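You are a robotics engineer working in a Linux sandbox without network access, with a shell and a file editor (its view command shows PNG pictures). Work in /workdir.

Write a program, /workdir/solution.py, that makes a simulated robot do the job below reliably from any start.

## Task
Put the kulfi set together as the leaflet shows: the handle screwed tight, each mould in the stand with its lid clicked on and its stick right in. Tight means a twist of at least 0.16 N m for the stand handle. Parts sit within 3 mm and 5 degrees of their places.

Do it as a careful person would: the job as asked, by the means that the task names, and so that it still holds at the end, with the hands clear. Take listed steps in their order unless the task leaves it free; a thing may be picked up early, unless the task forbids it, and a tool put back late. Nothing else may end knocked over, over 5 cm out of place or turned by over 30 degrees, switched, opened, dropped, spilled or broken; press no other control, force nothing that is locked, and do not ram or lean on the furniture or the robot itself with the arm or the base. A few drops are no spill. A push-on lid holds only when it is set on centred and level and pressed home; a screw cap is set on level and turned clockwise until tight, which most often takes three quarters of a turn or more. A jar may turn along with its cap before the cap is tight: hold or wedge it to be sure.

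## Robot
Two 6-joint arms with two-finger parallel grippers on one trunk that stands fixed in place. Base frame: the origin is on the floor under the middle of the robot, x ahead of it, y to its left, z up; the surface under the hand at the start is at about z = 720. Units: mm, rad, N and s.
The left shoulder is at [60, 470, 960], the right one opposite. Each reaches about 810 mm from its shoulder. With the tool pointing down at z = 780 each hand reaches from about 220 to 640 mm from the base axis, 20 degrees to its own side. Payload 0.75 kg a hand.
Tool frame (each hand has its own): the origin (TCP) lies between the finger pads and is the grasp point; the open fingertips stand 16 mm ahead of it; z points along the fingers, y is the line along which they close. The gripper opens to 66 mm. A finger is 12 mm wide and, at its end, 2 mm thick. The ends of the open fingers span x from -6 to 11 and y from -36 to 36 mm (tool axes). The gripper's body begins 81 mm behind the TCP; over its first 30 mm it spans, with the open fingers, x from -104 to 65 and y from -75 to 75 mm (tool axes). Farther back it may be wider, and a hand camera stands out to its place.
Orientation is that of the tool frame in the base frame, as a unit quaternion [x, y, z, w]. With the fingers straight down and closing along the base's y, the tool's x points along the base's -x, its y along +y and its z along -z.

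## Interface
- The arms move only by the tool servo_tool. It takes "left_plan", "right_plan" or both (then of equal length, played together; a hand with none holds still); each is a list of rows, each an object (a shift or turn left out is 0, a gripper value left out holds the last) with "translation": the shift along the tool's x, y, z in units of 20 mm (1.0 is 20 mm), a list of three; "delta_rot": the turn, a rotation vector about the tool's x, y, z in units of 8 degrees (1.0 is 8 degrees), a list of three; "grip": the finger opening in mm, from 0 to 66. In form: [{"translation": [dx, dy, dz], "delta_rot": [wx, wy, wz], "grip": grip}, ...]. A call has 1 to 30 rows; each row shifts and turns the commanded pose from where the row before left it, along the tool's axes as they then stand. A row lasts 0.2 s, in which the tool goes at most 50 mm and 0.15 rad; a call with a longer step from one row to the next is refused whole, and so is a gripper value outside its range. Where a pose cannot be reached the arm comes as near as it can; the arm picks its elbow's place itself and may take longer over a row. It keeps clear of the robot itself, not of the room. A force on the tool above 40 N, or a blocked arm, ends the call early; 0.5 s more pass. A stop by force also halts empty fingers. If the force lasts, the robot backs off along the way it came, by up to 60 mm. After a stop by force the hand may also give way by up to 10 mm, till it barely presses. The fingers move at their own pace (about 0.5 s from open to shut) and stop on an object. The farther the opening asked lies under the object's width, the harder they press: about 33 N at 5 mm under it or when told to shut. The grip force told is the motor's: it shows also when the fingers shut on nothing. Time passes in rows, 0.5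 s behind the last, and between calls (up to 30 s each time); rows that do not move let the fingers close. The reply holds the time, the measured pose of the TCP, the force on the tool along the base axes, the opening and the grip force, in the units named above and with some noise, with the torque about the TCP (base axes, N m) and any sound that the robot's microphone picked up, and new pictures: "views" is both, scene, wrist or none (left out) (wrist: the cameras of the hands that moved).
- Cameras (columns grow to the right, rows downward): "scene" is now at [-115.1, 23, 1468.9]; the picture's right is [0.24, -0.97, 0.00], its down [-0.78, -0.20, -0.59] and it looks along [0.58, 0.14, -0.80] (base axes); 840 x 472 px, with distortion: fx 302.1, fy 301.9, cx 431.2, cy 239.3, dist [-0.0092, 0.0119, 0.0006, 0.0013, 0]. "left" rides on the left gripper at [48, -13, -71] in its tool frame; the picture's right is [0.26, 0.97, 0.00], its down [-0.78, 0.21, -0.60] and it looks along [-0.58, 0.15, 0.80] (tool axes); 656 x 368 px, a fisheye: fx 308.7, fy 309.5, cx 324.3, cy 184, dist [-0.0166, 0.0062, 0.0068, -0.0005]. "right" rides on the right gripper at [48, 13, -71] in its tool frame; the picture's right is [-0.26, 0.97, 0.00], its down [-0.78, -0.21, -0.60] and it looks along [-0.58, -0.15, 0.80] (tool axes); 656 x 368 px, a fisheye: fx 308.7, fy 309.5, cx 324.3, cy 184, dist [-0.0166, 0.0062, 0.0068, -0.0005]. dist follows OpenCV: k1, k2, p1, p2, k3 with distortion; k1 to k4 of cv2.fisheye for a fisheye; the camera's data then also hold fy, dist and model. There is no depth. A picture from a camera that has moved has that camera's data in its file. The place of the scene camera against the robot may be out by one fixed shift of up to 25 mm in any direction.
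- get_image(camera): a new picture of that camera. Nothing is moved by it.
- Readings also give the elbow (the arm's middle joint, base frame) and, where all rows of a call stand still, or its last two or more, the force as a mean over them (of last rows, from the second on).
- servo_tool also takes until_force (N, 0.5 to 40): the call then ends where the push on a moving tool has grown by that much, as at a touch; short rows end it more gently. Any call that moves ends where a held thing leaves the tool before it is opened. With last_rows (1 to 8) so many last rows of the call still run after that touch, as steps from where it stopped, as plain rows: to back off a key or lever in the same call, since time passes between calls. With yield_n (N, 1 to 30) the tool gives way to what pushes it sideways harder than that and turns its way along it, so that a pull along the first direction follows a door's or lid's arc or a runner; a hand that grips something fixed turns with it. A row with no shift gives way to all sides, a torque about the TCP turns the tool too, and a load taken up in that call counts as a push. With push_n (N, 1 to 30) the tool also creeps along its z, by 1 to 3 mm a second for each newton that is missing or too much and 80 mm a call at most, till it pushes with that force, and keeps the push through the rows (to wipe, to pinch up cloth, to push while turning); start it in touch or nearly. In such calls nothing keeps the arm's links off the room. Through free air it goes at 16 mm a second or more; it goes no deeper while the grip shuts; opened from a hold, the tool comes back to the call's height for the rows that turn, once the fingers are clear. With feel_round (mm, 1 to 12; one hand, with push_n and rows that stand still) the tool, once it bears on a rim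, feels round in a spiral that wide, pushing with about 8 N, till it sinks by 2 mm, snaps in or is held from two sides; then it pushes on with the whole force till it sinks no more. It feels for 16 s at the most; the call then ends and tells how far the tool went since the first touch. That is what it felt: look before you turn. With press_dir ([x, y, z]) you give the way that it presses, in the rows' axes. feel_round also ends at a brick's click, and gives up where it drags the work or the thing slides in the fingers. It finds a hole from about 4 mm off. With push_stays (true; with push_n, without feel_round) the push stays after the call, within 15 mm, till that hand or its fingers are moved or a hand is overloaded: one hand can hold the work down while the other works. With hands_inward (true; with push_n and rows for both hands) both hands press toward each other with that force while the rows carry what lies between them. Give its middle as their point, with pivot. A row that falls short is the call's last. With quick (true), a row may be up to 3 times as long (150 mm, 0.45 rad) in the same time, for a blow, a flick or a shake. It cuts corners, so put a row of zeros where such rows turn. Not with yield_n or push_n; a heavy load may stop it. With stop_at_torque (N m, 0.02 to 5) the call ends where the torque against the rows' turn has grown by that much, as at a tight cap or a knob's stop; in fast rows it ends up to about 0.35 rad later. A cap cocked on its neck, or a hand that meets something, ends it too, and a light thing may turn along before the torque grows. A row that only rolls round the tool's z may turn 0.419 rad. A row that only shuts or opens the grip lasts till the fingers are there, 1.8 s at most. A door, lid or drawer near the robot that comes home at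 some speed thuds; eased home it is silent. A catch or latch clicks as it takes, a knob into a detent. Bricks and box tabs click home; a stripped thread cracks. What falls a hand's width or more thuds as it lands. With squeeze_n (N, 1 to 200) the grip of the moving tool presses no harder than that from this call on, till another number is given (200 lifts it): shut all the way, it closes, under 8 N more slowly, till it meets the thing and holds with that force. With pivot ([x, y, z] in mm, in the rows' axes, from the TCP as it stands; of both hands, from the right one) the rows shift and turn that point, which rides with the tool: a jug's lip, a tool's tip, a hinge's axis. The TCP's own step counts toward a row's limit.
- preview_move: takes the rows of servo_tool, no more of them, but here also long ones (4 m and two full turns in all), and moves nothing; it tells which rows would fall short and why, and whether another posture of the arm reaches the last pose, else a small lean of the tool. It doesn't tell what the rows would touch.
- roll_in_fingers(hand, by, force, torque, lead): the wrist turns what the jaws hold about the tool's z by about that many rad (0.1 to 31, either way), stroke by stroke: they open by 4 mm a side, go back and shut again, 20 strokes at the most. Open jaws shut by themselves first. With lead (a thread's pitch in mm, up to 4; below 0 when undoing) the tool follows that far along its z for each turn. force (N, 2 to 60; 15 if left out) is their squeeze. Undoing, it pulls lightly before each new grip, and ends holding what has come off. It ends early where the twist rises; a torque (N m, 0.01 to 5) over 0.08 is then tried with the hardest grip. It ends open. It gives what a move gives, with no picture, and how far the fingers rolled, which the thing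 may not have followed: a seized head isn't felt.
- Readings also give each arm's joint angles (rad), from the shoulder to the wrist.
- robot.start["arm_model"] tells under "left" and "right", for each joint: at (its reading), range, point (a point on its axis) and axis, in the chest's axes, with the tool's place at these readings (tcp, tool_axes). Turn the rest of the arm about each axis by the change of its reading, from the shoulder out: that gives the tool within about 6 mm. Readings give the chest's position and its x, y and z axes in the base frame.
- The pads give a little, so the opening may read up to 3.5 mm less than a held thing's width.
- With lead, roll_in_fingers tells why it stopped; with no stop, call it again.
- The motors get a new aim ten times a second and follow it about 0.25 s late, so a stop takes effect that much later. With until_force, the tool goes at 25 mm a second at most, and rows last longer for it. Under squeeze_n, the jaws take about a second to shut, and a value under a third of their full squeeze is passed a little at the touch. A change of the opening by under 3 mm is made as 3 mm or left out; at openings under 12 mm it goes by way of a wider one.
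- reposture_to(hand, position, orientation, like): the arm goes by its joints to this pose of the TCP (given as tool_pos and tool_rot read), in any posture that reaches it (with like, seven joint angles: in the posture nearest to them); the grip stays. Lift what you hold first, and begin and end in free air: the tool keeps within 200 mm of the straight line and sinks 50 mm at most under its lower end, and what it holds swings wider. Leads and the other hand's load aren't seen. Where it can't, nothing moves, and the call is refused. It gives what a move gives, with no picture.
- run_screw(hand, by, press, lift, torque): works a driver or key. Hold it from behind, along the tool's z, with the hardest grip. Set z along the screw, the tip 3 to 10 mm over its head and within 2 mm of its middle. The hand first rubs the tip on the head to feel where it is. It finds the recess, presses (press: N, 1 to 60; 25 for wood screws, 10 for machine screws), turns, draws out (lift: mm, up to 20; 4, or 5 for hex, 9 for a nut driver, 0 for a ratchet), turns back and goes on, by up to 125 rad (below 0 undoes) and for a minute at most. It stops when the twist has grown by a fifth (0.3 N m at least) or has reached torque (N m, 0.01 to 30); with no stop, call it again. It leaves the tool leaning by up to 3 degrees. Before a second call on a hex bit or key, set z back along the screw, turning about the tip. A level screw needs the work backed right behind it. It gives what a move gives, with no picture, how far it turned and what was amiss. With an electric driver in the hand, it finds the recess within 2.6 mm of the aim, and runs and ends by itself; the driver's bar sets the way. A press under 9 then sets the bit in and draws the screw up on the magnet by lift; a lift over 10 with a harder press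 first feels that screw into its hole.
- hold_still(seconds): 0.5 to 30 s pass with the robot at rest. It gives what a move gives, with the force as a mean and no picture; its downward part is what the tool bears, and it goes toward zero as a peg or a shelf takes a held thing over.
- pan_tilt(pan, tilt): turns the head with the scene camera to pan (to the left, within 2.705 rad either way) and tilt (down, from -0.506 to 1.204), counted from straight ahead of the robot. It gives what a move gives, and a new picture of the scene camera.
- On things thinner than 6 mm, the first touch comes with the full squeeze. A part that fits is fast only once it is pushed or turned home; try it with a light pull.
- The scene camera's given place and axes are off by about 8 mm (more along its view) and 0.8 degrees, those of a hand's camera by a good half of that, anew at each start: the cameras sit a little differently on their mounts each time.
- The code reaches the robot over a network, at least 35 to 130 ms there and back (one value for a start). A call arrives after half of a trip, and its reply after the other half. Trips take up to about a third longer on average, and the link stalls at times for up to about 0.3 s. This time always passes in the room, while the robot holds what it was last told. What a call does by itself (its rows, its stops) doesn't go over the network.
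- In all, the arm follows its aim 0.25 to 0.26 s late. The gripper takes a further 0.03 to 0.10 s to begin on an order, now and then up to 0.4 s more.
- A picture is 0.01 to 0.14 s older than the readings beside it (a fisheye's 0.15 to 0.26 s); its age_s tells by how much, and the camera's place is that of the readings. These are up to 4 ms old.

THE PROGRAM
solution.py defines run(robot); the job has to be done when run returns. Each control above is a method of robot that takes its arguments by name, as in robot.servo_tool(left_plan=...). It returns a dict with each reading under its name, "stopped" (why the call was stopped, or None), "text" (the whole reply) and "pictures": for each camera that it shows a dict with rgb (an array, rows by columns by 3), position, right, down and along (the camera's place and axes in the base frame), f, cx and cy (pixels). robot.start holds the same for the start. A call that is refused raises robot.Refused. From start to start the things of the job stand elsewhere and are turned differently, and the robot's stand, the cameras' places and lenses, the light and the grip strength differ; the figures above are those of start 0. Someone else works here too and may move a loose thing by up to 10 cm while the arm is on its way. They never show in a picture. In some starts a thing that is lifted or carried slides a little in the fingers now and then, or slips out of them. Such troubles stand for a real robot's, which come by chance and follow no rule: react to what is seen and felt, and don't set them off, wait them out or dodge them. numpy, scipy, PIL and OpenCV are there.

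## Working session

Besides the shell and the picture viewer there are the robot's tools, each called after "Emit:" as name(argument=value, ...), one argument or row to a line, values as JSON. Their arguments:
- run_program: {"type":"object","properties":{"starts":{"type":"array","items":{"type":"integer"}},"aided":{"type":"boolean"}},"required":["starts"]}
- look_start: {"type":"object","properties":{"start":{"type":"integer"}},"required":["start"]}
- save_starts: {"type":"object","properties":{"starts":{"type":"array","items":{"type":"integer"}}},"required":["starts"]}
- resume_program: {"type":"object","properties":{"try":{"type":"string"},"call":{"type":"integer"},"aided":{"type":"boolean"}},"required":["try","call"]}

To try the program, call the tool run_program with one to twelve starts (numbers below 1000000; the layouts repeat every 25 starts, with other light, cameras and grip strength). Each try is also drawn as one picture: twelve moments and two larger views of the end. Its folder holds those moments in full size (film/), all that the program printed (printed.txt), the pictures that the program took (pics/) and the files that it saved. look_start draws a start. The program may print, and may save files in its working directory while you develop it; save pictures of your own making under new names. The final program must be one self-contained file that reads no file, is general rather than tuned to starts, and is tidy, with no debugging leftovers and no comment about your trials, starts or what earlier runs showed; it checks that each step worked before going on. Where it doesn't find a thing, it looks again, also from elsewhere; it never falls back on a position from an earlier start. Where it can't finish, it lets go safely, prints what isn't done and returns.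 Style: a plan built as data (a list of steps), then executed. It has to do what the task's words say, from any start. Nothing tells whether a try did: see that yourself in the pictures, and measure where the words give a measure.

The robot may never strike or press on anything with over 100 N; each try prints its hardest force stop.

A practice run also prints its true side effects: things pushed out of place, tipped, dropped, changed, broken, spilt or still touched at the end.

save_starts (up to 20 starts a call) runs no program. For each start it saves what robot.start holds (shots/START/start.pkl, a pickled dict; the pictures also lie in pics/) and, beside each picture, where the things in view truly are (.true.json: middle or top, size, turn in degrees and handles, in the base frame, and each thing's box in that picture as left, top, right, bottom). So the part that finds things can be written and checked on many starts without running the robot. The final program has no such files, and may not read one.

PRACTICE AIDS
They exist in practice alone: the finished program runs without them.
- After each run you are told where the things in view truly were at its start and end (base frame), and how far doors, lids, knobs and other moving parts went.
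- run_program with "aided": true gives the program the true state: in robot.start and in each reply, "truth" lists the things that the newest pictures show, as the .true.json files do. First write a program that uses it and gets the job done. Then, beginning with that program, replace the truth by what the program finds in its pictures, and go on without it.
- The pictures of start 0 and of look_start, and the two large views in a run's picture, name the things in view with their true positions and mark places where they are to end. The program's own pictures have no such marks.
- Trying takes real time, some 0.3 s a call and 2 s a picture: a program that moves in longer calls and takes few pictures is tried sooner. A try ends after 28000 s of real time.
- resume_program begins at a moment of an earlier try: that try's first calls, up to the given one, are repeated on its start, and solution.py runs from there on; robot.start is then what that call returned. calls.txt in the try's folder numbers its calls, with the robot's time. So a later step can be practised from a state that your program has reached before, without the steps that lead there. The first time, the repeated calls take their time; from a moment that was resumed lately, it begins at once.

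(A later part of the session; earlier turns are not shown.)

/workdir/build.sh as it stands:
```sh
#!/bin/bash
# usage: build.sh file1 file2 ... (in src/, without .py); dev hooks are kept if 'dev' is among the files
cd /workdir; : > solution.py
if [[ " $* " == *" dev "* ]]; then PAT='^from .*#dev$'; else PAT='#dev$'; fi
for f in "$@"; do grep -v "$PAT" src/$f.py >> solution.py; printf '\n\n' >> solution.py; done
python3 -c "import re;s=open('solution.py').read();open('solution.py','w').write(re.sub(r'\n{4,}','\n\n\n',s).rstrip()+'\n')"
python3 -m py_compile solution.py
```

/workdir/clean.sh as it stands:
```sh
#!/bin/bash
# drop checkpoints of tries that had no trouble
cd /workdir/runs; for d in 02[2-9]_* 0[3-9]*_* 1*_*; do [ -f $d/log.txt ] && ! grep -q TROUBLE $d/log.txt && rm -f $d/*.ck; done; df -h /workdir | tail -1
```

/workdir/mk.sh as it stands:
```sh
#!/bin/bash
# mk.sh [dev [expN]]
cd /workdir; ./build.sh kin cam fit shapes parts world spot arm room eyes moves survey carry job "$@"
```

Emit:
run_program(
  starts=[37,42,28,39],
  aided=true,
)

```text
start 37: the program ran to its end; ended at 1023 s after 643 calls; force stops 0; side effects: none; picture: runs/050_start37/film.png
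truly, at the start (base frame, mm): kulfi stand middle [481.0, 12.0, 754.0], turned -42.0 degrees; kulfi mould middle [309.0, 133.0, 765.0], turned -151.0 degrees; kulfi stick middle [692.0, -137.0, 785.0], turned -90.0 degrees; kulfi mould middle [358.0, 239.0, 765.0], turned -163.0 degrees; kulfi stick middle [693.0, -187.0, 785.0], turned -90.0 degrees; kulfi mould middle [576.0, 225.0, 765.0], turned -107.0 degrees; kulfi stick middle [693.0, -237.0, 785.0], turned -90.0 degrees; kulfi mould middle [499.0, 340.0, 765.0], turned 44.0 degrees; kulfi stick middle [691.0, -286.0, 785.0], turned -90.0 degrees; mould lid middle [317.0, -31.0, 731.0], turned -87.0 degrees; mould lid middle [381.0, -201.0, 731.0], turned -106.0 degrees; mould lid middle [551.0, -143.0, 731.0], turned -75.0 degrees; mould lid middle [481.0, -225.0, 731.0], turned -68.0 degrees; stand handle middle [483.0, 263.0, 785.0], turned -111.0 degrees; stick block middle [692.0, -211.0, 740.0], turned -90.0 degrees
truly, at the end (base frame, mm): kulfi stand middle [348.0, -15.0, 754.0], turned 167.0 degrees; kulfi mould middle [399.0, 16.0, 773.0], turned 47.0 degrees; kulfi stick middle [692.0, -137.0, 785.0], turned -90.0 degrees; kulfi mould middle [316.0, 36.0, 773.0], turned -157.0 degrees; kulfi mould middle [379.0, -65.0, 773.0], turned 7.0 degrees; kulfi stick middle [693.0, -237.0, 785.0], turned -90.0 degrees; kulfi mould middle [297.0, -47.0, 773.0], turned 124.0 degrees; kulfi stick middle [691.0, -286.0, 785.0], turned -90.0 degrees; mould lid middle [399.0, 16.0, 818.0], turned -128.0 degrees; mould lid middle [379.0, -65.0, 818.0], turned -5.0 degrees; mould lid middle [316.0, 36.0, 818.0], turned -120.0 degrees; mould lid middle [297.0, -47.0, 818.0], turned -21.0 degrees; stand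 handle middle [348.0, -15.0, 839.0], turned 50.0 degrees; stick block middle [692.0, -211.0, 740.0], turned -90.0 degrees
TROUBLE 73 t 123.8 set the handle on the stand: the handle does not go in
TROUBLE PROVOKED [333. -96. 735.]
TROUBLE 480 t 756.2 click lid 4 on: dropped
TROUBLE 508 t 814.6 click lid 4 on: stopped in row 13 (right hand): the held thing left the tool; the commanded pose is now the me
TROUBLE 510 t 820.1 click lid 4 on: the lid does not sit in its place
TROUBLE 513 t 825.7 click lid 3 on: the mould does not sit in its place
TROUBLE 515 t 833.1 put mould 4 in the stand: the lid does not sit in its place

start 42: the program ran to its end; ended at 760 s after 457 calls; force stops 0; side effects: none; picture: runs/050_start42/film.png
truly, at the start (base frame, mm): kulfi stand middle [489.0, 58.0, 754.0], turned 101.0 degrees; kulfi mould middle [371.0, 225.0, 765.0], turned -93.0 degrees; kulfi stick middle [623.0, -138.0, 785.0], turned -125.0 degrees; kulfi mould middle [575.0, 363.0, 765.0], turned -106.0 degrees; kulfi stick middle [594.0, -179.0, 785.0], turned -125.0 degrees; kulfi mould middle [467.0, 202.0, 765.0], turned 70.0 degrees; kulfi stick middle [565.0, -220.0, 785.0], turned -125.0 degrees; kulfi mould middle [676.0, 186.0, 765.0], turned 84.0 degrees; kulfi stick middle [536.0, -258.0, 785.0], turned -125.0 degrees; mould lid middle [342.0, -151.0, 731.0], turned -120.0 degrees; mould lid middle [316.0, -290.0, 731.0], turned -106.0 degrees; mould lid middle [445.0, -162.0, 731.0], turned -83.0 degrees; mould lid middle [445.0, -242.0, 731.0], turned -67.0 degrees; stand handle middle [628.0, 75.0, 785.0], turned -101.0 degrees; stick block middle [580.0, -198.0, 740.0], turned -125.0 degrees
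truly, at the end (base frame, mm): kulfi stand middle [337.0, -3.0, 754.0], turned 150.0 degrees; kulfi mould middle [351.0, -61.0, 773.0], turned 128.0 degrees; kulfi stick middle [623.0, -138.0, 785.0], turned -125.0 degrees; kulfi mould middle [280.0, -18.0, 773.0], turned -31.0 degrees; kulfi stick middle [594.0, -179.0, 785.0], turned -125.0 degrees; kulfi mould middle [322.0, 54.0, 773.0], turned 103.0 degrees; kulfi stick middle [565.0, -220.0, 785.0], turned -125.0 degrees; kulfi mould middle [395.0, 11.0, 773.0], turned -32.0 degrees; kulfi stick middle [536.0, -258.0, 785.0], turned -125.0 degrees; mould lid middle [351.0, -61.0, 818.0], turned -79.0 degrees; mould lid middle [280.0, -18.0, 818.0], turned -118.0 degrees; mould lid middle [395.0, 11.0, 818.0], turned 83.0 degrees; mould lid middle [322.0, 54.0, 818.0], turned 176.0 degrees; stand handle middle [337.0, -3.0, 839.0], turned -85.0 degrees; stick block middle [580.0, -198.0, 740.0], turned -125.0 degrees
The kulfi set is put together.

start 28: the program ran to its end; ended at 760 s after 481 calls; force stops 0; side effects: none; picture: runs/050_start28/film.png
truly, at the start (base frame, mm): kulfi stand middle [488.0, -33.0, 754.0], turned -125.0 degrees; kulfi mould middle [452.0, 236.0, 765.0], turned -30.0 degrees; kulfi stick middle [614.0, -193.0, 785.0], turned -89.0 degrees; kulfi mould middle [524.0, 328.0, 765.0], turned -165.0 degrees; kulfi stick middle [614.0, -243.0, 785.0], turned -89.0 degrees; kulfi mould middle [443.0, 118.0, 765.0], turned 176.0 degrees; kulfi stick middle [615.0, -293.0, 785.0], turned -89.0 degrees; kulfi mould middle [614.0, 177.0, 765.0], turned 97.0 degrees; kulfi stick middle [613.0, -342.0, 785.0], turned -89.0 degrees; mould lid middle [289.0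, -108.0, 731.0], turned -106.0 degrees; mould lid middle [311.0, -251.0, 731.0], turned -120.0 degrees; mould lid middle [362.0, -162.0, 731.0], turned -72.0 degrees; mould lid middle [447.0, -282.0, 731.0], turned -109.0 degrees; stand handle middle [688.0, 38.0, 785.0], turned -109.0 degrees; stick block middle [614.0, -267.0, 740.0], turned -89.0 degrees
truly, at the end (base frame, mm): kulfi stand middle [349.0, -13.0, 754.0], turned -110.0 degrees; kulfi mould middle [373.0, -67.0, 773.0], turned 178.0 degrees; kulfi stick middle [614.0, -193.0, 785.0], turned -89.0 degrees; kulfi mould middle [403.0, 11.0, 773.0], turned 32.0 degrees; kulfi stick middle [614.0, -243.0, 785.0], turned -89.0 degrees; kulfi mould middle [324.0, 41.0, 773.0], turned 167.0 degrees; kulfi stick middle [615.0, -293.0, 785.0], turned -89.0 degrees; kulfi mould middle [296.0, -38.0, 773.0], turned 106.0 degrees; kulfi stick middle [613.0, -342.0, 785.0], turned -89.0 degrees; mould lid middle [403.0, 11.0, 818.0], turned 141.0 degrees; mould lid middle [296.0, -38.0, 818.0], turned -130.0 degrees; mould lid middle [324.0, 41.0, 818.0], turned 152.0 degrees; mould lid middle [373.0, -67.0, 818.0], turned -23.0 degrees; stand handle middle [349.0, -13.0, 839.0], turned -36.0 degrees; stick block middle [614.0, -267.0, 740.0], turned -89.0 degrees
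The kulfi set is put together.

start 39: the program ran to its end; ended at 1136 s after 596 calls; force stops 0; side effects: none; picture: runs/050_start39/film.png
truly, at the start (base frame, mm): kulfi stand middle [459.0, 73.0, 754.0], turned 154.0 degrees; kulfi mould middle [314.0, 286.0, 765.0], turned 68.0 degrees; kulfi stick middle [506.0, -83.0, 785.0], turned -83.0 degrees; kulfi mould middle [343.0, 402.0, 765.0], turned 143.0 degrees; kulfi stick middle [512.0, -133.0, 785.0], turned -83.0 degrees; kulfi mould middle [306.0, 172.0, 765.0], turned -99.0 degrees; kulfi stick middle [518.0, -182.0, 785.0], turned -83.0 degrees; kulfi mould middle [472.0, 292.0, 765.0], turned 54.0 degrees; kulfi stick middle [522.0, -231.0, 785.0], turned -83.0 degrees; mould lid middle [303.0, -56.0, 731.0], turned -64.0 degrees; mould lid middle [260.0, -153.0, 731.0], turned -77.0 degrees; mould lid middle [423.0, -78.0, 731.0], turned -108.0 degrees; mould lid middle [366.0, -176.0, 731.0], turned -84.0 degrees; stand handle middle [557.0, 250.0, 785.0], turned -114.0 degrees; stick block middle [515.0, -156.0, 740.0], turned -83.0 degrees; leaflet middle [716.0, 43.0, 853.0], turned -97.0 degrees
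truly, at the end (base frame, mm): kulfi stand middle [326.0, 44.0, 754.0], turned -162.0 degrees; kulfi mould middle [272.0, 71.0, 773.0], turned 156.0 degrees; kulfi stick middle [506.0, -83.0, 785.0], turned -83.0 degrees; kulfi mould middle [379.0, 18.0, 773.0], turned 115.0 degrees; kulfi stick middle [512.0, -133.0, 785.0], turned -83.0 degrees; kulfi mould middle [353.0, 96.0, 773.0], turned -144.0 degrees; kulfi stick middle [518.0, -182.0, 785.0], turned -83.0 degrees; kulfi mould middle [299.0, -9.0, 773.0], turned 120.0 degrees; kulfi stick middle [522.0, -231.0, 785.0], turned -83.0 degrees; mould lid middle [353.0, 96.0, 818.0], turned -109.0 degrees; mould lid middle [351.0, -29.0, 738.0], turned -113.0 degrees; mould lid middle [299.0, -9.0, 818.0], turned -92.0 degrees; mould lid middle [379.0, 18.0, 818.0], turned -59.0 degrees; stand handle middle [326.0, 44.0, 839.0], turned -101.0 degrees
TROUBLE PROVOKED [347. -33. 735.]
TROUBLE 427 t 720.8 click lid 4 on: dropped
TROUBLE 472 t 832.9 find all the parts: a lid cannot be found
TROUBLE 512 t 927.3 find all the parts: a lid cannot be found
TROUBLE 552 t 1024.0 find all the parts: a lid cannot be found
TROUBLE 592 t 1121.2 find all the parts: a lid cannot be found
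Not done: find all the parts; click lid 4 on
```

```bash
cd /workdir; awk '/PROVOKED/{f=1} f{print}' runs/050_start39/log.txt | grep -v -E "miss|CHECKPOINT|press" | cut -c1-165 | head -14; echo; awk '/PROVOKED/{f=1} f{print} /TROUBLE 510/{exit}' runs/050_start37/log.txt | grep -v -E "CHECKPOINT|press" | cut -c1-165 | head -44
```

```text
TROUBLE PROVOKED [347. -33. 735.]
TROUBLE 427 t 720.8 click lid 4 on: dropped
the lid has slipped out of the fingers
  look 435 left stand n353 s0.52-0.04 x1 | mould!!,n112,s0.36-0.04,x1
  spot lid 0 ('TRUE', [351.0, -29.0, 738.0], -113.0, 18, [717.0, 759.0], 'est', [350.0, -40.0, 730.7], 0.1)
  spot lid 0 ('TRUE', [351.0, -29.0, 738.0], -113.0, 18, [717.0, 759.0], 'est', [350.0, -38.0, 730.7], 0.1)
  look 470 left stand n362 s0.57-0.04 x5; lid!! n142 s0.07-0.06 x2; lid!! n140 s0.13-0.10 x5; lid!! n126 s0.18-0.12 x8 | 
  look 472 left stand n370 s0.61-0.03 x4; lid!! n141 s0.15-0.07 x4; lid!! n111 s0.17-0.11 x7; lid!! n142 s0.20-0.12 x13 | 
TROUBLE 472 t 832.9 find all the parts: a lid cannot be found
  look 510 left stand n367 s0.56-0.03 x5; lid!! n142 s0.09-0.06 x6; lid!! n142 s0.12-0.10 x3; lid!! n126 s0.18-0.12 x7 | 
  look 512 left stand n305 s0.60-0.04 x9; lid!! n143 s0.10-0.06 x1; lid!! n131 s0.14-0.10 x5; lid!! n126 s0.16-0.12 x5 | 
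TROUBLE 512 t 927.3 find all the parts: a lid cannot be found
  spot lid 0 ('TRUE', [351.0, -29.0, 738.0], -113.0, 18, [717.0, 759.0], 'est', [350.0, -44.0, 730.8], 0.1)
  spot lid 0 ('TRUE', [351.0, -29.0, 738.0], -113.0, 18, [717.0, 759.0], 'est', [352.0, -40.0, 730.8], 0.1)

TROUBLE PROVOKED [333. -96. 735.]
TROUBLE 480 t 756.2 click lid 4 on: dropped
the lid has slipped out of the fingers
  spot lid 1 ('TRUE', [329.0, -98.0, 737.0], -31.0, 14, [719.0, 755.0], 'est', [335.9, -106.0, 731.7], 0.3)
  look 489 right stand n313 s0.69-0.04 x16 | lid!!,n39,s0.43-0.16,x5
  look 492 right stand!! n247 s0.68-0.04 x32; lid!! n141 s0.34-0.09 x10; lid!! n141 s0.33-0.09 x7; lid n142 s0.82-0.11 x3 | 
CHOOSE lid right lean -12 pick 2.2 all 3.4
STAND [352.74 -19.36] [ 95.26 -55.    -0.79] 40.0 []
STAND way lean 12 reach [513, 530]
  look 495 right stand n152 s0.63-0.05 x3; handle n97 s0.65-0.05 x5 | 
  look 497 right stand n188 s0.63-0.04 x5; handle n115 s0.63-0.05 x4 | 
  look 499 right stand n200 s0.66-0.03 x6; handle n122 s0.65-0.06 x8 | 
    miss [-0.4  0.4  1.1]
    miss [ 0.  0. 40.]
  EXTRA 501 {'stopped in row 13 (right hand)': 'the held thing left the tool; the commanded pose is now the measured one'}
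down t 804.0 tcp [355.83 -12.73 932.83] F [2.  1.9 3.5] M [-0.03  0.08  0.04] w 0.0 lag [ 3. 23.  2. -2. -1.  5.]
  look 505 right  | lid!!,n126,s0.41-0.07,x44
  look 508 right stand n310 s0.65-0.04 x16 | mould!!,n107,s0.11-0.05,x9 lid!!,n132,s0.15-0.00,x4 lid!!,n51,s0.15-0.10,x13 lid!!,n104,s0.16-0.00,x12
   ('TRUE', [348.0, -15.0, 754.0], 167.0, 0, [720.0, 788.0], 'est', [352.4, -17.3, 753.3], 0.0)
    released [ 4.17  5.24 39.72]
TROUBLE 508 t 814.6 click lid 4 on: stopped in row 13 (right hand): the held thing left the tool; the commanded pose is now the measured one
CHOOSE lid right lean 12 pick 1.9 all 3.1
  look 510 right stand n347 s0.59-0.04 x5; lid!! n143 s0.09-0.06 x2; lid!! n141 s0.44-0.10 x14; lid n138 s0.77-0.12 x7 | mould!!,n33,s0.10-0.10,x7 mould!!,n52,s0.20-
FITTED lid 0 [12.21  3.06  3.02] [0.24 0.05] t 820.1
TROUBLE 510 t 820.1 click lid 4 on: the lid does not sit in its place
```

```bash
cd /workdir && ./clean.sh; ./mk.sh; python3 unused.py; python3 -c "import solution"; grep -c -i -E "#dev|pickle|open\(" solution.py; cp solution.py solution_051.py; rm -rf src_ctx11b; cp -r src src_ctx11b
```

```text
/dev/vda        252G   29G   53G  36% /
unused [('run', 2308)]
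twice []
2327 lines; long: []
['print(self.lose(arm.held, "has slipped out of the fingers"))', 'print("Not done:", "; ".join(step.goal for step in plan if not step.is_done()))', 'print("%s: %s" % (step.goal, trouble))', 'print("The kulfi set is put together.")']
0
```

Emit:
run_program(
  starts=[139,140,141,142,143,145,146,147,149,150,152,153],
)

```text
start 139: the program ran to its end; ended at 1077 s after 650 calls; force stops 0; side effects: none; picture: runs/051_start139/film.png
truly, at the start (base frame, mm): kulfi stand middle [459.0, 73.0, 754.0], turned 154.0 degrees; kulfi mould middle [314.0, 286.0, 765.0], turned 68.0 degrees; kulfi stick middle [506.0, -83.0, 785.0], turned -83.0 degrees; kulfi mould middle [343.0, 402.0, 765.0], turned 143.0 degrees; kulfi stick middle [512.0, -133.0, 785.0], turned -83.0 degrees; kulfi mould middle [306.0, 172.0, 765.0], turned -99.0 degrees; kulfi stick middle [518.0, -182.0, 785.0], turned -83.0 degrees; kulfi mould middle [472.0, 292.0, 765.0], turned 54.0 degrees; kulfi stick middle [522.0, -231.0, 785.0], turned -83.0 degrees; mould lid middle [303.0, -56.0, 731.0], turned -64.0 degrees; mould lid middle [260.0, -153.0, 731.0], turned -77.0 degrees; mould lid middle [423.0, -78.0, 731.0], turned -108.0 degrees; mould lid middle [366.0, -176.0, 731.0], turned -84.0 degrees; stand handle middle [557.0, 250.0, 785.0], turned -114.0 degrees; stick block middle [515.0, -156.0, 740.0], turned -83.0 degrees; leaflet middle [716.0, 43.0, 853.0], turned -97.0 degrees
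truly, at the end (base frame, mm): kulfi stand middle [338.0, 26.0, 754.0], turned 47.0 degrees; kulfi mould middle [398.0, 29.0, 773.0], turned 112.0 degrees; kulfi stick middle [340.0, -33.0, 811.0], turned -66.0 degrees; kulfi mould middle [279.0, 23.0, 773.0], turned -48.0 degrees; kulfi stick middle [397.0, 29.0, 811.0], turned 129.0 degrees; kulfi mould middle [341.0, -34.0, 773.0], turned 56.0 degrees; kulfi stick middle [279.0, 23.0, 811.0], turned -151.0 degrees; kulfi mould middle [336.0, 85.0, 773.0], turned -93.0 degrees; kulfi stick middle [336.0, 85.0, 811.0], turned 131.0 degrees; mould lid middle [341.0, -34.0, 818.0], turned 106.0 degrees; mould lid middle [279.0, 23.0, 818.0], turned 102.0 degrees; mould lid middle [398.0, 29.0, 818.0], turned 39.0 degrees; mould lid middle [336.0, 85.0, 818.0], turned 137.0 degrees; stand handle middle [338.0, 26.0, 839.0], turned 114.0 degrees
The kulfi set is put together.

start 140: the program ran to its end; ended at 1057 s after 648 calls; force stops 0; side effects: none; picture: runs/051_start140/film.png
truly, at the start (base frame, mm): kulfi stand middle [465.0, -92.0, 754.0], turned -80.0 degrees; kulfi mould middle [304.0, -31.0, 765.0], turned -114.0 degrees; kulfi stick middle [543.0, -269.0, 785.0], turned -76.0 degrees; kulfi mould middle [403.0, 66.0, 765.0], turned -96.0 degrees; kulfi stick middle [554.0, -318.0, 785.0], turned -76.0 degrees; kulfi mould middle [579.0, 32.0, 765.0], turned 1.0 degrees; kulfi stick middle [566.0, -367.0, 785.0], turned -76.0 degrees; kulfi mould middle [577.0, 187.0, 765.0], turned 105.0 degrees; kulfi stick middle [576.0, -415.0, 785.0], turned -76.0 degrees; mould lid middle [277.0, -183.0, 731.0], turned -121.0 degrees; mould lid middle [302.0, -318.0, 731.0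], turned -53.0 degrees; mould lid middle [457.0, -224.0, 731.0], turned -104.0 degrees; mould lid middle [392.0, -349.0, 731.0], turned -84.0 degrees; stand handle middle [445.0, 129.0, 785.0], turned -69.0 degrees; stick block middle [560.0, -341.0, 740.0], turned -76.0 degrees
truly, at the end (base frame, mm): kulfi stand middle [336.0, -8.0, 754.0], turned 56.0 degrees; kulfi mould middle [348.0, -66.0, 773.0], turned 45.0 degrees; kulfi stick middle [395.0, 4.0, 811.0], turned 146.0 degrees; kulfi mould middle [395.0, 3.0, 773.0], turned 33.0 degrees; kulfi stick middle [347.0, -66.0, 811.0], turned -25.0 degrees; kulfi mould middle [278.0, -20.0, 773.0], turned 59.0 degrees; kulfi stick middle [278.0, -20.0, 811.0], turned -39.0 degrees; kulfi mould middle [325.0, 50.0, 773.0], turned 84.0 degrees; kulfi stick middle [325.0, 51.0, 811.0], turned -135.0 degrees; mould lid middle [278.0, -20.0, 818.0], turned 179.0 degrees; mould lid middle [325.0, 50.0, 818.0], turned -169.0 degrees; mould lid middle [348.0, -66.0, 818.0], turned -47.0 degrees; mould lid middle [395.0, 3.0, 818.0], turned 96.0 degrees; stand handle middle [336.0, -8.0, 839.0], turned 38.0 degrees; stick block middle [560.0, -341.0, 740.0], turned -76.0 degrees
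The kulfi set is put together.

start 141: the program ran to its end; ended at 1072 s after 654 calls; force stops 0; side effects: none; picture: runs/051_start141/film.png
truly, at the start (base frame, mm): kulfi stand middle [357.0, -123.0, 754.0], turned -29.0 degrees; kulfi mould middle [312.0, 159.0, 765.0], turned -157.0 degrees; kulfi stick middle [540.0, -320.0, 785.0], turned -136.0 degrees; kulfi mould middle [390.0, 250.0, 765.0], turned 95.0 degrees; kulfi stick middle [504.0, -354.0, 785.0], turned -136.0 degrees; kulfi mould middle [420.0, 119.0, 765.0], turned 68.0 degrees; kulfi stick middle [468.0, -389.0, 785.0], turned -136.0 degrees; kulfi mould middle [477.0, 238.0, 765.0], turned -104.0 degrees; kulfi stick middle [431.0, -422.0, 785.0], turned -136.0 degrees; mould lid middle [276.0, -271.0, 731.0], turned -89.0 degrees; mould lid middle [252.0, -362.0, 731.0], turned -77.0 degrees; mould lid middle [352.0, -286.0, 731.0], turned -85.0 degrees; mould lid middle [328.0, -367.0, 731.0], turned -107.0 degrees; stand handle middle [576.0, 33.0, 785.0], turned -75.0 degrees; stick block middle [487.0, -371.0, 740.0], turned -136.0 degrees; leaflet middle [716.0, -257.0, 853.0], turned -98.0 degrees
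truly, at the end (base frame, mm): kulfi stand middle [322.0, 1.0, 754.0], turned 43.0 degrees; kulfi mould middle [321.0, -59.0, 773.0], turned 73.0 degrees; kulfi stick middle [382.0, -1.0, 811.0], turned -9.0 degrees; kulfi mould middle [324.0, 60.0, 773.0], turned -22.0 degrees; kulfi stick middle [262.0, 3.0, 811.0], turned -115.0 degrees; kulfi mould middle [262.0, 2.0, 773.0], turned 153.0 degrees; kulfi stick middle [324.0, 60.0, 811.0], turned 97.0 degrees; kulfi mould middle [382.0, -1.0, 773.0], turned 103.0 degrees; kulfi stick middle [321.0, -59.0, 811.0], turned -17.0 degrees; mould lid middle [262.0, 2.0, 818.0], turned -95.0 degrees; mould lid middle [321.0, -59.0, 818.0], turned -121.0 degrees; mould lid middle [324.0, 60.0, 818.0], turned 154.0 degrees; mould lid middle [382.0, -1.0, 818.0], turned 44.0 degrees; stand handle middle [322.0, 1.0, 839.0], turned -25.0 degrees; stick block middle [487.0, -370.0, 740.0], turned -136.0 degrees
click lid 2 on: the lid is not where it was
put stick 3 in: the stick does not go in
The kulfi set is put together.

start 142: the program ran to its end; ended at 1005 s after 614 calls; force stops 0; side effects: none; picture: runs/051_start142/film.png
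truly, at the start (base frame, mm): kulfi stand middle [489.0, 58.0, 754.0], turned 101.0 degrees; kulfi mould middle [371.0, 225.0, 765.0], turned -93.0 degrees; kulfi stick middle [623.0, -138.0, 785.0], turned -125.0 degrees; kulfi mould middle [575.0, 363.0, 765.0], turned -106.0 degrees; kulfi stick middle [594.0, -179.0, 785.0], turned -125.0 degrees; kulfi mould middle [467.0, 202.0, 765.0], turned 70.0 degrees; kulfi stick middle [565.0, -220.0, 785.0], turned -125.0 degrees; kulfi mould middle [676.0, 186.0, 765.0], turned 84.0 degrees; kulfi stick middle [536.0, -258.0, 785.0], turned -125.0 degrees; mould lid middle [342.0, -151.0, 731.0], turned -120.0 degrees; mould lid middle [316.0, -290.0, 731.0], turned -106.0 degrees; mould lid middle [445.0, -162.0, 731.0], turned -83.0 degrees; mould lid middle [445.0, -242.0, 731.0], turned -67.0 degrees; stand handle middle [628.0, 75.0, 785.0], turned -101.0 degrees; stick block middle [580.0, -198.0, 740.0], turned -125.0 degrees
truly, at the end (base frame, mm): kulfi stand middle [335.0, -27.0, 754.0], turned -18.0 degrees; kulfi mould middle [308.0, 26.0, 773.0], turned -34.0 degrees; kulfi stick middle [282.0, -54.0, 811.0], turned -94.0 degrees; kulfi mould middle [388.0, 1.0, 773.0], turned 140.0 degrees; kulfi stick middle [363.0, -79.0, 811.0], turned -87.0 degrees; kulfi mould middle [362.0, -80.0, 773.0], turned -72.0 degrees; kulfi stick middle [389.0, 2.0, 811.0], turned 94.0 degrees; kulfi mould middle [282.0, -54.0, 773.0], turned 90.0 degrees; kulfi stick middle [308.0, 27.0, 811.0], turned 118.0 degrees; mould lid middle [388.0, 1.0, 818.0], turned 46.0 degrees; mould lid middle [308.0, 26.0, 818.0], turned 156.0 degrees; mould lid middle [282.0, -54.0, 818.0], turned -74.0 degrees; mould lid middle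 [362.0, -80.0, 818.0], turned -43.0 degrees; stand handle middle [335.0, -27.0, 839.0], turned 168.0 degrees
The kulfi set is put together.

start 143: the program ran to its end; ended at 1164 s after 698 calls; force stops 0; side effects: none; picture: runs/051_start143/film.png
truly, at the start (base frame, mm): kulfi stand middle [573.0, 94.0, 754.0], turned -159.0 degrees; kulfi mould middle [421.0, 83.0, 765.0], turned 56.0 degrees; kulfi stick middle [636.0, -50.0, 785.0], turned -81.0 degrees; kulfi mould middle [423.0, 399.0, 765.0], turned 29.0 degrees; kulfi stick middle [644.0, -99.0, 785.0], turned -81.0 degrees; kulfi mould middle [364.0, 189.0, 765.0], turned -59.0 degrees; kulfi stick middle [652.0, -149.0, 785.0], turned -81.0 degrees; kulfi mould middle [421.0, 271.0, 765.0], turned 160.0 degrees; kulfi stick middle [657.0, -197.0, 785.0], turned -81.0 degrees; mould lid middle [400.0, -115.0, 731.0], turned -63.0 degrees; mould lid middle [426.0, -196.0, 731.0], turned -94.0 degrees; mould lid middle [402.0, 4.0, 731.0], turned -74.0 degrees; mould lid middle [516.0, -118.0, 731.0], turned -46.0 degrees; stand handle middle [613.0, 291.0, 785.0], turned -106.0 degrees; stick block middle [647.0, -123.0, 740.0], turned -81.0 degrees
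truly, at the end (base frame, mm): kulfi stand middle [370.0, 1.0, 754.0], turned -105.0 degrees; kulfi mould middle [319.0, -30.0, 773.0], turned 117.0 degrees; kulfi stick middle [318.0, -29.0, 811.0], turned -89.0 degrees; kulfi mould middle [341.0, 52.0, 773.0], turned -1.0 degrees; kulfi stick middle [341.0, 52.0, 811.0], turned 136.0 degrees; kulfi mould middle [422.0, 31.0, 773.0], turned -159.0 degrees; kulfi stick middle [422.0, 31.0, 811.0], turned 65.0 degrees; kulfi mould middle [400.0, -50.0, 773.0], turned 43.0 degrees; kulfi stick middle [401.0, -50.0, 811.0], turned 75.0 degrees; mould lid middle [422.0, 31.0, 818.0], turned 98.0 degrees; mould lid middle [400.0, -50.0, 818.0], turned -19.0 degrees; mould lid middle [341.0, 52.0, 818.0], turned -121.0 degrees; mould lid middle [319.0, -30.0, 818.0], turned -3.0 degrees; stand handle middle [370.0, 1.0, 839.0], turned -58.0 degrees
The kulfi set is put together.

start 145: the program ran to its end; ended at 1062 s after 670 calls; force stops 0; side effects: none; picture: runs/051_start145/film.png
truly, at the start (base frame, mm): kulfi stand middle [432.0, -42.0, 754.0], turned 71.0 degrees; kulfi mould middle [404.0, 110.0, 765.0], turned -106.0 degrees; kulfi stick middle [521.0, -293.0, 785.0], turned -98.0 degrees; kulfi mould middle [359.0, 271.0, 765.0], turned -120.0 degrees; kulfi stick middle [514.0, -342.0, 785.0], turned -98.0 degrees; kulfi mould middle [537.0, 113.0, 765.0], turned -72.0 degrees; kulfi stick middle [507.0, -392.0, 785.0], turned -98.0 degrees; kulfi mould middle [485.0, 218.0, 765.0], turned 100.0 degrees; kulfi stick middle [498.0, -440.0, 785.0], turned -98.0 degrees; mould lid middle [283.0, -164.0, 731.0], turned -98.0 degrees; mould lid middle [356.0, -229.0,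 731.0], turned -130.0 degrees; mould lid middle [443.0, -214.0, 731.0], turned -124.0 degrees; mould lid middle [416.0, -334.0, 731.0], turned -115.0 degrees; stand handle middle [588.0, 34.0, 785.0], turned -76.0 degrees; stick block middle [510.0, -365.0, 740.0], turned -98.0 degrees; leaflet middle [741.0, -144.0, 853.0], turned -85.0 degrees
truly, at the end (base frame, mm): kulfi stand middle [335.0, -30.0, 754.0], turned 69.0 degrees; kulfi mould middle [281.0, -55.0, 773.0], turned -111.0 degrees; kulfi stick middle [312.0, 24.0, 811.0], turned 167.0 degrees; kulfi mould middle [358.0, -84.0, 773.0], turned 43.0 degrees; kulfi stick middle [358.0, -84.0, 811.0], turned -29.0 degrees; kulfi mould middle [311.0, 24.0, 773.0], turned -108.0 degrees; kulfi stick middle [281.0, -55.0, 811.0], turned -131.0 degrees; kulfi mould middle [390.0, -6.0, 773.0], turned -13.0 degrees; kulfi stick middle [389.0, -6.0, 811.0], turned -101.0 degrees; mould lid middle [311.0, 24.0, 818.0], turned 151.0 degrees; mould lid middle [281.0, -55.0, 818.0], turned -148.0 degrees; mould lid middle [390.0, -6.0, 818.0], turned 34.0 degrees; mould lid middle [358.0, -84.0, 818.0], turned -28.0 degrees; stand handle middle [335.0, -30.0, 839.0], turned -91.0 degrees; stick block middle [510.0, -365.0, 740.0], turned -98.0 degrees
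The kulfi set is put together.

start 146: the program ran to its end; ended at 1200 s after 617 calls; force stops 0; side effects: none; picture: runs/051_start146/film.png
truly, at the start (base frame, mm): kulfi stand middle [488.0, -43.0, 754.0], turned -151.0 degrees; kulfi mould middle [311.0, 12.0, 765.0], turned 53.0 degrees; kulfi stick middle [507.0, -258.0, 785.0], turned -85.0 degrees; kulfi mould middle [364.0, 138.0, 765.0], turned -26.0 degrees; kulfi stick middle [511.0, -308.0, 785.0], turned -85.0 degrees; kulfi mould middle [462.0, 136.0, 765.0], turned -151.0 degrees; kulfi stick middle [515.0, -358.0, 785.0], turned -85.0 degrees; kulfi mould middle [395.0, 223.0, 765.0], turned -99.0 degrees; kulfi stick middle [518.0, -407.0, 785.0], turned -85.0 degrees; mould lid middle [261.0, -223.0, 731.0], turned -136.0 degrees; mould lid middle [206.0, -325.0, 731.0], turned -103.0 degrees; mould lid middle [420.0, -211.0, 731.0], turned -118.0 degrees; mould lid middle [358.0, -356.0, 731.0], turned -78.0 degrees; stand handle middle [570.0, 116.0, 785.0], turned -103.0 degrees; stick block middle [513.0, -332.0, 740.0], turned -85.0 degrees
truly, at the end (base frame, mm): kulfi stand middle [327.0, 11.0, 754.0], turned -34.0 degrees; kulfi mould middle [315.0, 69.0, 773.0], turned -95.0 degrees; kulfi stick middle [507.0, -258.0, 785.0], turned -85.0 degrees; kulfi mould middle [268.0, -1.0, 773.0], turned 104.0 degrees; kulfi stick middle [511.0, -308.0, 785.0], turned -85.0 degrees; kulfi mould middle [338.0, -47.0, 773.0], turned -4.0 degrees; kulfi stick middle [515.0, -358.0, 785.0], turned -85.0 degrees; kulfi mould middle [385.0, 22.0, 773.0], turned -160.0 degrees; kulfi stick middle [518.0, -407.0, 785.0], turned -85.0 degrees; mould lid middle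 [299.0, -26.0, 739.0], turned -118.0 degrees; mould lid middle [206.0, -325.0, 731.0], turned -103.0 degrees; mould lid middle [385.0, 22.0, 818.0], turned 94.0 degrees; mould lid middle [315.0, 69.0, 818.0], turned -176.0 degrees; stand handle middle [327.0, 11.0, 839.0], turned 30.0 degrees; stick block middle [513.0, -332.0, 740.0], turned -85.0 degrees
click lid 3 on: stopped in row 22 (right hand): the held thing left the tool; the commanded pose is now the measured one
the lid has slipped out of the fingers
find all the parts: a lid cannot be found
find all the parts: a lid cannot be found
find all the parts: a lid cannot be found
find all the parts: a lid cannot be found
Not done: find all the parts; click lid 3 on; click lid 4 on; put stick 1 in; put stick 2 in; put stick 3 in; put stick 4 in

start 147: the program ran to its end; ended at 1110 s after 675 calls; force stops 0; side effects: none; picture: runs/051_start147/film.png
truly, at the start (base frame, mm): kulfi stand middle [472.0, 11.0, 754.0], turned 5.0 degrees; kulfi mould middle [310.0, 112.0, 765.0], turned 8.0 degrees; kulfi stick middle [611.0, -152.0, 785.0], turned -87.0 degrees; kulfi mould middle [339.0, 286.0, 765.0], turned 66.0 degrees; kulfi stick middle [614.0, -202.0, 785.0], turned -87.0 degrees; kulfi mould middle [585.0, 121.0, 765.0], turned 82.0 degrees; kulfi stick middle [617.0, -252.0, 785.0], turned -87.0 degrees; kulfi mould middle [461.0, 239.0, 765.0], turned -19.0 degrees; kulfi stick middle [618.0, -300.0, 785.0], turned -87.0 degrees; mould lid middle [410.0, -127.0, 731.0], turned -102.0 degrees; mould lid middle [390.0, -257.0, 731.0], turned -88.0 degrees; mould lid middle [503.0, -120.0, 731.0], turned -82.0 degrees; mould lid middle [474.0, -249.0, 731.0], turned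 -86.0 degrees; stand handle middle [563.0, 238.0, 785.0], turned -104.0 degrees; stick block middle [615.0, -225.0, 740.0], turned -87.0 degrees
truly, at the end (base frame, mm): kulfi stand middle [360.0, -34.0, 754.0], turned 133.0 degrees; kulfi mould middle [420.0, -36.0, 773.0], turned 87.0 degrees; kulfi stick middle [300.0, -33.0, 811.0], turned -71.0 degrees; kulfi mould middle [363.0, 25.0, 773.0], turned 173.0 degrees; kulfi stick middle [358.0, -93.0, 811.0], turned -60.0 degrees; kulfi mould middle [358.0, -93.0, 773.0], turned -136.0 degrees; kulfi stick middle [363.0, 26.0, 811.0], turned 110.0 degrees; kulfi mould middle [301.0, -32.0, 773.0], turned 19.0 degrees; kulfi stick middle [420.0, -36.0, 811.0], turned 77.0 degrees; mould lid middle [363.0, 25.0, 818.0], turned 138.0 degrees; mould lid middle [420.0, -36.0, 818.0], turned 59.0 degrees; mould lid middle [358.0, -93.0, 818.0], turned -13.0 degrees; mould lid middle [301.0, -32.0, 818.0], turned -155.0 degrees; stand handle middle [360.0, -34.0, 839.0], turned 5.0 degrees
The kulfi set is put together.

start 149: the program ran to its end; ended at 1121 s after 684 calls; force stops 1, the hardest at 40 N; side effects: none; picture: runs/051_start149/film.png
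truly, at the start (base frame, mm): kulfi stand middle [540.0, -8.0, 754.0], turned -117.0 degrees; kulfi mould middle [511.0, 235.0, 765.0], turned -47.0 degrees; kulfi stick middle [582.0, -221.0, 785.0], turned -147.0 degrees; kulfi mould middle [516.0, 311.0, 765.0], turned 136.0 degrees; kulfi stick middle [540.0, -248.0, 785.0], turned -147.0 degrees; kulfi mould middle [566.0, 131.0, 765.0], turned 65.0 degrees; kulfi stick middle [498.0, -275.0, 785.0], turned -147.0 degrees; kulfi mould middle [679.0, 233.0, 765.0], turned -83.0 degrees; kulfi stick middle [455.0, -300.0, 785.0], turned -147.0 degrees; mould lid middle [413.0, 40.0, 731.0], turned -155.0 degrees; mould lid middle [311.0, -111.0, 731.0], turned -123.0 degrees; mould lid middle [427.0, -97.0, 731.0], turned -95.0 degrees; mould lid middle [399.0, -178.0, 731.0], turned -135.0 degrees; stand handle middle [700.0, 111.0, 785.0], turned -146.0 degrees; stick block middle [520.0, -261.0, 740.0], turned -147.0 degrees
truly, at the end (base frame, mm): kulfi stand middle [344.0, -6.0, 754.0], turned 155.0 degrees; kulfi mould middle [364.0, -62.0, 773.0], turned 166.0 degrees; kulfi stick middle [400.0, 16.0, 811.0], turned 59.0 degrees; kulfi mould middle [324.0, 51.0, 773.0], turned 71.0 degrees; kulfi stick middle [288.0, -27.0, 811.0], turned -122.0 degrees; kulfi mould middle [400.0, 15.0, 773.0], turned -101.0 degrees; kulfi stick middle [323.0, 51.0, 811.0], turned 99.0 degrees; kulfi mould middle [288.0, -27.0, 773.0], turned 5.0 degrees; kulfi stick middle [364.0, -61.0, 811.0], turned -101.0 degrees; mould lid middle [364.0, -62.0, 818.0], turned -31.0 degrees; mould lid middle [288.0, -27.0, 818.0], turned 28.0 degrees; mould lid middle [400.0, 15.0, 818.0], turned 98.0 degrees; mould lid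 middle [324.0, 51.0, 818.0], turned 105.0 degrees; stand handle middle [344.0, -6.0, 839.0], turned 110.0 degrees; stick block middle [519.0, -261.0, 740.0], turned -148.0 degrees
set the handle on the stand: the lid is not where it was
set the handle on the stand: stopped in row 6 (right hand): the force on the tool passed its limit at 40 N (the readings are from after the stop); the commanded pose is now the measured one
The kulfi set is put together.

start 150: the program ran to its end; ended at 957 s after 577 calls; force stops 0; side effects: none; picture: runs/051_start150/film.png
truly, at the start (base frame, mm): kulfi stand middle [466.0, 189.0, 754.0], turned -113.0 degrees; kulfi mould middle [270.0, 291.0, 765.0], turned 1.0 degrees; kulfi stick middle [603.0, 35.0, 785.0], turned -121.0 degrees; kulfi mould middle [276.0, 373.0, 765.0], turned 137.0 degrees; kulfi stick middle [578.0, -8.0, 785.0], turned -121.0 degrees; kulfi mould middle [392.0, 331.0, 765.0], turned -141.0 degrees; kulfi stick middle [552.0, -51.0, 785.0], turned -121.0 degrees; kulfi mould middle [349.0, 504.0, 765.0], turned 122.0 degrees; kulfi stick middle [525.0, -92.0, 785.0], turned -121.0 degrees; mould lid middle [269.0, 37.0, 731.0], turned -55.0 degrees; mould lid middle [286.0, -73.0, 731.0], turned -88.0 degrees; mould lid middle [400.0, 4.0, 731.0], turned -97.0 degrees; mould lid middle [412.0, -134.0, 731.0], turned -80.0 degrees; stand handle middle [540.0, 377.0, 785.0], turned -69.0 degrees; stick block middle [565.0, -28.0, 740.0], turned -121.0 degrees
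truly, at the end (base frame, mm): kulfi stand middle [343.0, 6.0, 754.0], turned -55.0 degrees; kulfi mould middle [284.0, 16.0, 773.0], turned 130.0 degrees; kulfi stick middle [354.0, 64.0, 811.0], turned -164.0 degrees; kulfi mould middle [402.0, -4.0, 773.0], turned 164.0 degrees; kulfi stick middle [402.0, -4.0, 811.0], turned -49.0 degrees; kulfi mould middle [332.0, -54.0, 773.0], turned -115.0 degrees; kulfi stick middle [284.0, 15.0, 811.0], turned -128.0 degrees; kulfi mould middle [353.0, 65.0, 773.0], turned 176.0 degrees; kulfi stick middle [333.0, -53.0, 811.0], turned -106.0 degrees; mould lid middle [284.0, 16.0, 818.0], turned 23.0 degrees; mould lid middle [402.0, -4.0, 818.0], turned -150.0 degrees; mould lid middle [353.0, 64.0, 818.0], turned -138.0 degrees; mould lid middle [332.0, -54.0, 818.0], turned -69.0 degrees; stand handle middle [343.0, 6.0, 839.0], turned -35.0 degrees
The kulfi set is put together.

start 152: the program ran to its end; ended at 1069 s after 657 calls; force stops 0; side effects: none; picture: runs/051_start152/film.png
truly, at the start (base frame, mm): kulfi stand middle [489.0, -39.0, 754.0], turned 45.0 degrees; kulfi mould middle [306.0, 56.0, 765.0], turned 157.0 degrees; kulfi stick middle [506.0, -232.0, 785.0], turned -76.0 degrees; kulfi mould middle [401.0, 279.0, 765.0], turned 91.0 degrees; kulfi stick middle [518.0, -280.0, 785.0], turned -76.0 degrees; kulfi mould middle [357.0, 114.0, 765.0], turned 83.0 degrees; kulfi stick middle [530.0, -329.0, 785.0], turned -76.0 degrees; kulfi mould middle [505.0, 214.0, 765.0], turned 108.0 degrees; kulfi stick middle [539.0, -377.0, 785.0], turned -76.0 degrees; mould lid middle [292.0, -109.0, 731.0], turned -96.0 degrees; mould lid middle [259.0, -195.0,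 731.0], turned -95.0 degrees; mould lid middle [361.0, -182.0, 731.0], turned -86.0 degrees; mould lid middle [344.0, -273.0, 731.0], turned -80.0 degrees; stand handle middle [551.0, 118.0, 785.0], turned -129.0 degrees; stick block middle [523.0, -303.0, 740.0], turned -76.0 degrees
truly, at the end (base frame, mm): kulfi stand middle [328.0, 20.0, 754.0], turned -120.0 degrees; kulfi mould middle [386.0, 36.0, 773.0], turned -129.0 degrees; kulfi stick middle [385.0, 36.0, 811.0], turned 82.0 degrees; kulfi mould middle [312.0, 78.0, 773.0], turned 145.0 degrees; kulfi stick middle [344.0, -37.0, 811.0], turned -28.0 degrees; kulfi mould middle [271.0, 3.0, 773.0], turned 175.0 degrees; kulfi stick middle [271.0, 4.0, 811.0], turned -42.0 degrees; kulfi mould middle [343.0, -37.0, 773.0], turned -146.0 degrees; kulfi stick middle [312.0, 78.0, 811.0], turned 132.0 degrees; mould lid middle [343.0, -37.0, 818.0], turned -95.0 degrees; mould lid middle [386.0, 36.0, 818.0], turned -68.0 degrees; mould lid middle [271.0, 3.0, 818.0], turned -129.0 degrees; mould lid middle [312.0, 78.0, 818.0], turned 166.0 degrees; stand handle middle [328.0, 20.0, 839.0], turned 2.0 degrees; stick block middle [523.0, -303.0, 740.0], turned -76.0 degrees
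The kulfi set is put together.

start 153: the program ran to its end; ended at 1045 s after 662 calls; force stops 0; side effects: none; picture: runs/051_start153/film.png
truly, at the start (base frame, mm): kulfi stand middle [488.0, -33.0, 754.0], turned -125.0 degrees; kulfi mould middle [452.0, 236.0, 765.0], turned -30.0 degrees; kulfi stick middle [614.0, -193.0, 785.0], turned -89.0 degrees; kulfi mould middle [524.0, 328.0, 765.0], turned -165.0 degrees; kulfi stick middle [614.0, -243.0, 785.0], turned -89.0 degrees; kulfi mould middle [443.0, 118.0, 765.0], turned 176.0 degrees; kulfi stick middle [615.0, -293.0, 785.0], turned -89.0 degrees; kulfi mould middle [614.0, 177.0, 765.0], turned 97.0 degrees; kulfi stick middle [613.0, -342.0, 785.0], turned -89.0 degrees; mould lid middle [289.0, -108.0, 731.0], turned -106.0 degrees; mould lid middle [311.0, -251.0, 731.0], turned -120.0 degrees; mould lid middle [362.0, -162.0, 731.0], turned -72.0 degrees; mould lid middle [447.0, -282.0, 731.0], turned -109.0 degrees; stand handle middle [688.0, 38.0, 785.0], turned -109.0 degrees; stick block middle [614.0, -267.0, 740.0], turned -89.0 degrees
truly, at the end (base frame, mm): kulfi stand middle [350.0, -20.0, 754.0], turned 143.0 degrees; kulfi mould middle [291.0, -30.0, 773.0], turned -3.0 degrees; kulfi stick middle [291.0, -30.0, 811.0], turned -53.0 degrees; kulfi mould middle [358.0, -80.0, 773.0], turned -35.0 degrees; kulfi stick middle [358.0, -79.0, 811.0], turned -43.0 degrees; kulfi mould middle [409.0, -11.0, 773.0], turned 46.0 degrees; kulfi stick middle [342.0, 39.0, 811.0], turned 129.0 degrees; kulfi mould middle [342.0, 39.0, 773.0], turned 3.0 degrees; kulfi stick middle [409.0, -11.0, 811.0], turned 93.0 degrees; mould lid middle [358.0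, -80.0, 818.0], turned -80.0 degrees; mould lid middle [409.0, -11.0, 818.0], turned 34.0 degrees; mould lid middle [291.0, -30.0, 818.0], turned -101.0 degrees; mould lid middle [342.0, 39.0, 818.0], turned 141.0 degrees; stand handle middle [350.0, -20.0, 839.0], turned 44.0 degrees
set the handle on the stand: stopped in row 9 (right hand): the held thing left the tool; the commanded pose is now the measured one
The kulfi set is put together.
```

```bash
cd /workdir && cmp solution.py solution_051.py && echo same && wc -l solution.py && ls runs | tail -15 && ls runs/051_start146 && cat t57.py
```

```text
same
2326 solution.py
050_start37
050_start39
050_start42
051_start139
051_start140
051_start141
051_start142
051_start143
051_start145
051_start146
051_start147
051_start149
051_start150
051_start152
051_start153
calls.txt
film
film.png
pics
printed.txt
solution.py
import numpy as np
D={115:((336,-54,-91),[(293,-96),(379,-13),(378,-97),(295,-12)],[(378,-97),(379,-13),(295,-12),(293,-96)],[(380,-14),(377,-97),(295,-12),(293,-96)]),
116:((310,-24,27),[(292,-81),(330,32),(254,-5),(367,-43)],[(254,-5),(292,-81),(330,32),(367,-43)],[(367,-43),(330,32),(254,-6),(292,-80)]),
117:((337,-30,-5),[(299,16),(375,-76),(382,9),(291,-68)],[(382,9),(299,16),(291,-68),(375,-75)],[(375,-75),(292,-68),(382,9),(298,16)]),
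118:((371,2,81),[(419,37),(337,50),(406,-46),(323,-32)],[(419,37),(323,-32),(337,50),(406,-46)],[(322,-33),(336,50),(419,37),(406,-46)]),
120:((338,-21,-47),[(278,-19),(341,39),(397,-23),(335,-81)],[(397,-23),(278,-19),(335,-81),(341,39)],[(397,-23),(277,-19),(334,-81),(341,39)]),
121:((335,-33,171),[(383,2),(287,-68),(300,16),(369,-81)],[(369,-81),(287,-68),(300,16),(383,2)],[(300,16),(287,-68),(383,3),(369,-82)]),
122:((351,8,130),[(411,2),(356,67),(346,-51),(292,13)],[(292,13),(411,2),(346,-51),(356,67)],[(346,-51),(411,2),(292,13),(356,67)]),
124:((326,-50,14),[(357,1),(295,-100),(377,-81),(275,-19)],[(357,1),(377,-81),(275,-19),(295,-100)],[(274,-19),(294,-100),(358,2),(377,-80)]),
125:((343,4,-55),[(284,14),(401,-8),(331,-55),(353,63)],[(284,14),(401,-8),(353,63),(331,-55)],[(353,63),(401,-7),(284,14),(332,-55)]),
127:((327,-17,-104),[(378,13),(296,34),(276,-49),(358,-68)],[(358,-68),(296,34),(276,-49),(378,13)],[(378,13),(358,-68),(276,-49),(296,34)]),
128:((358,-15,-123),[(369,-74),(415,-3),(346,43),(299,-27)],[(299,-27),(346,43),(369,-74),(415,-3)],[(369,-75),(299,-27),(415,-3),(346,43)]),
129:((344,-22,164),[(315,30),(396,6),(291,-52),(372,-75)],[(396,6),(372,-75),(291,-52),(315,30)],[(372,-75),(291,-51),(316,30),(396,6)])}
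for n,((x,y,a),*P) in D.items():
    t=np.radians(a+45+90*np.arange(4)); S=np.c_[x+60*np.cos(t),y+60*np.sin(t)]
    out=[]
    for p in P:
        d=np.linalg.norm(np.array(p)[:,None]-S,axis=2); out.append((round(d.min(1).max(),1),len(set(d.argmin(1)))))
    print(n,out)
```

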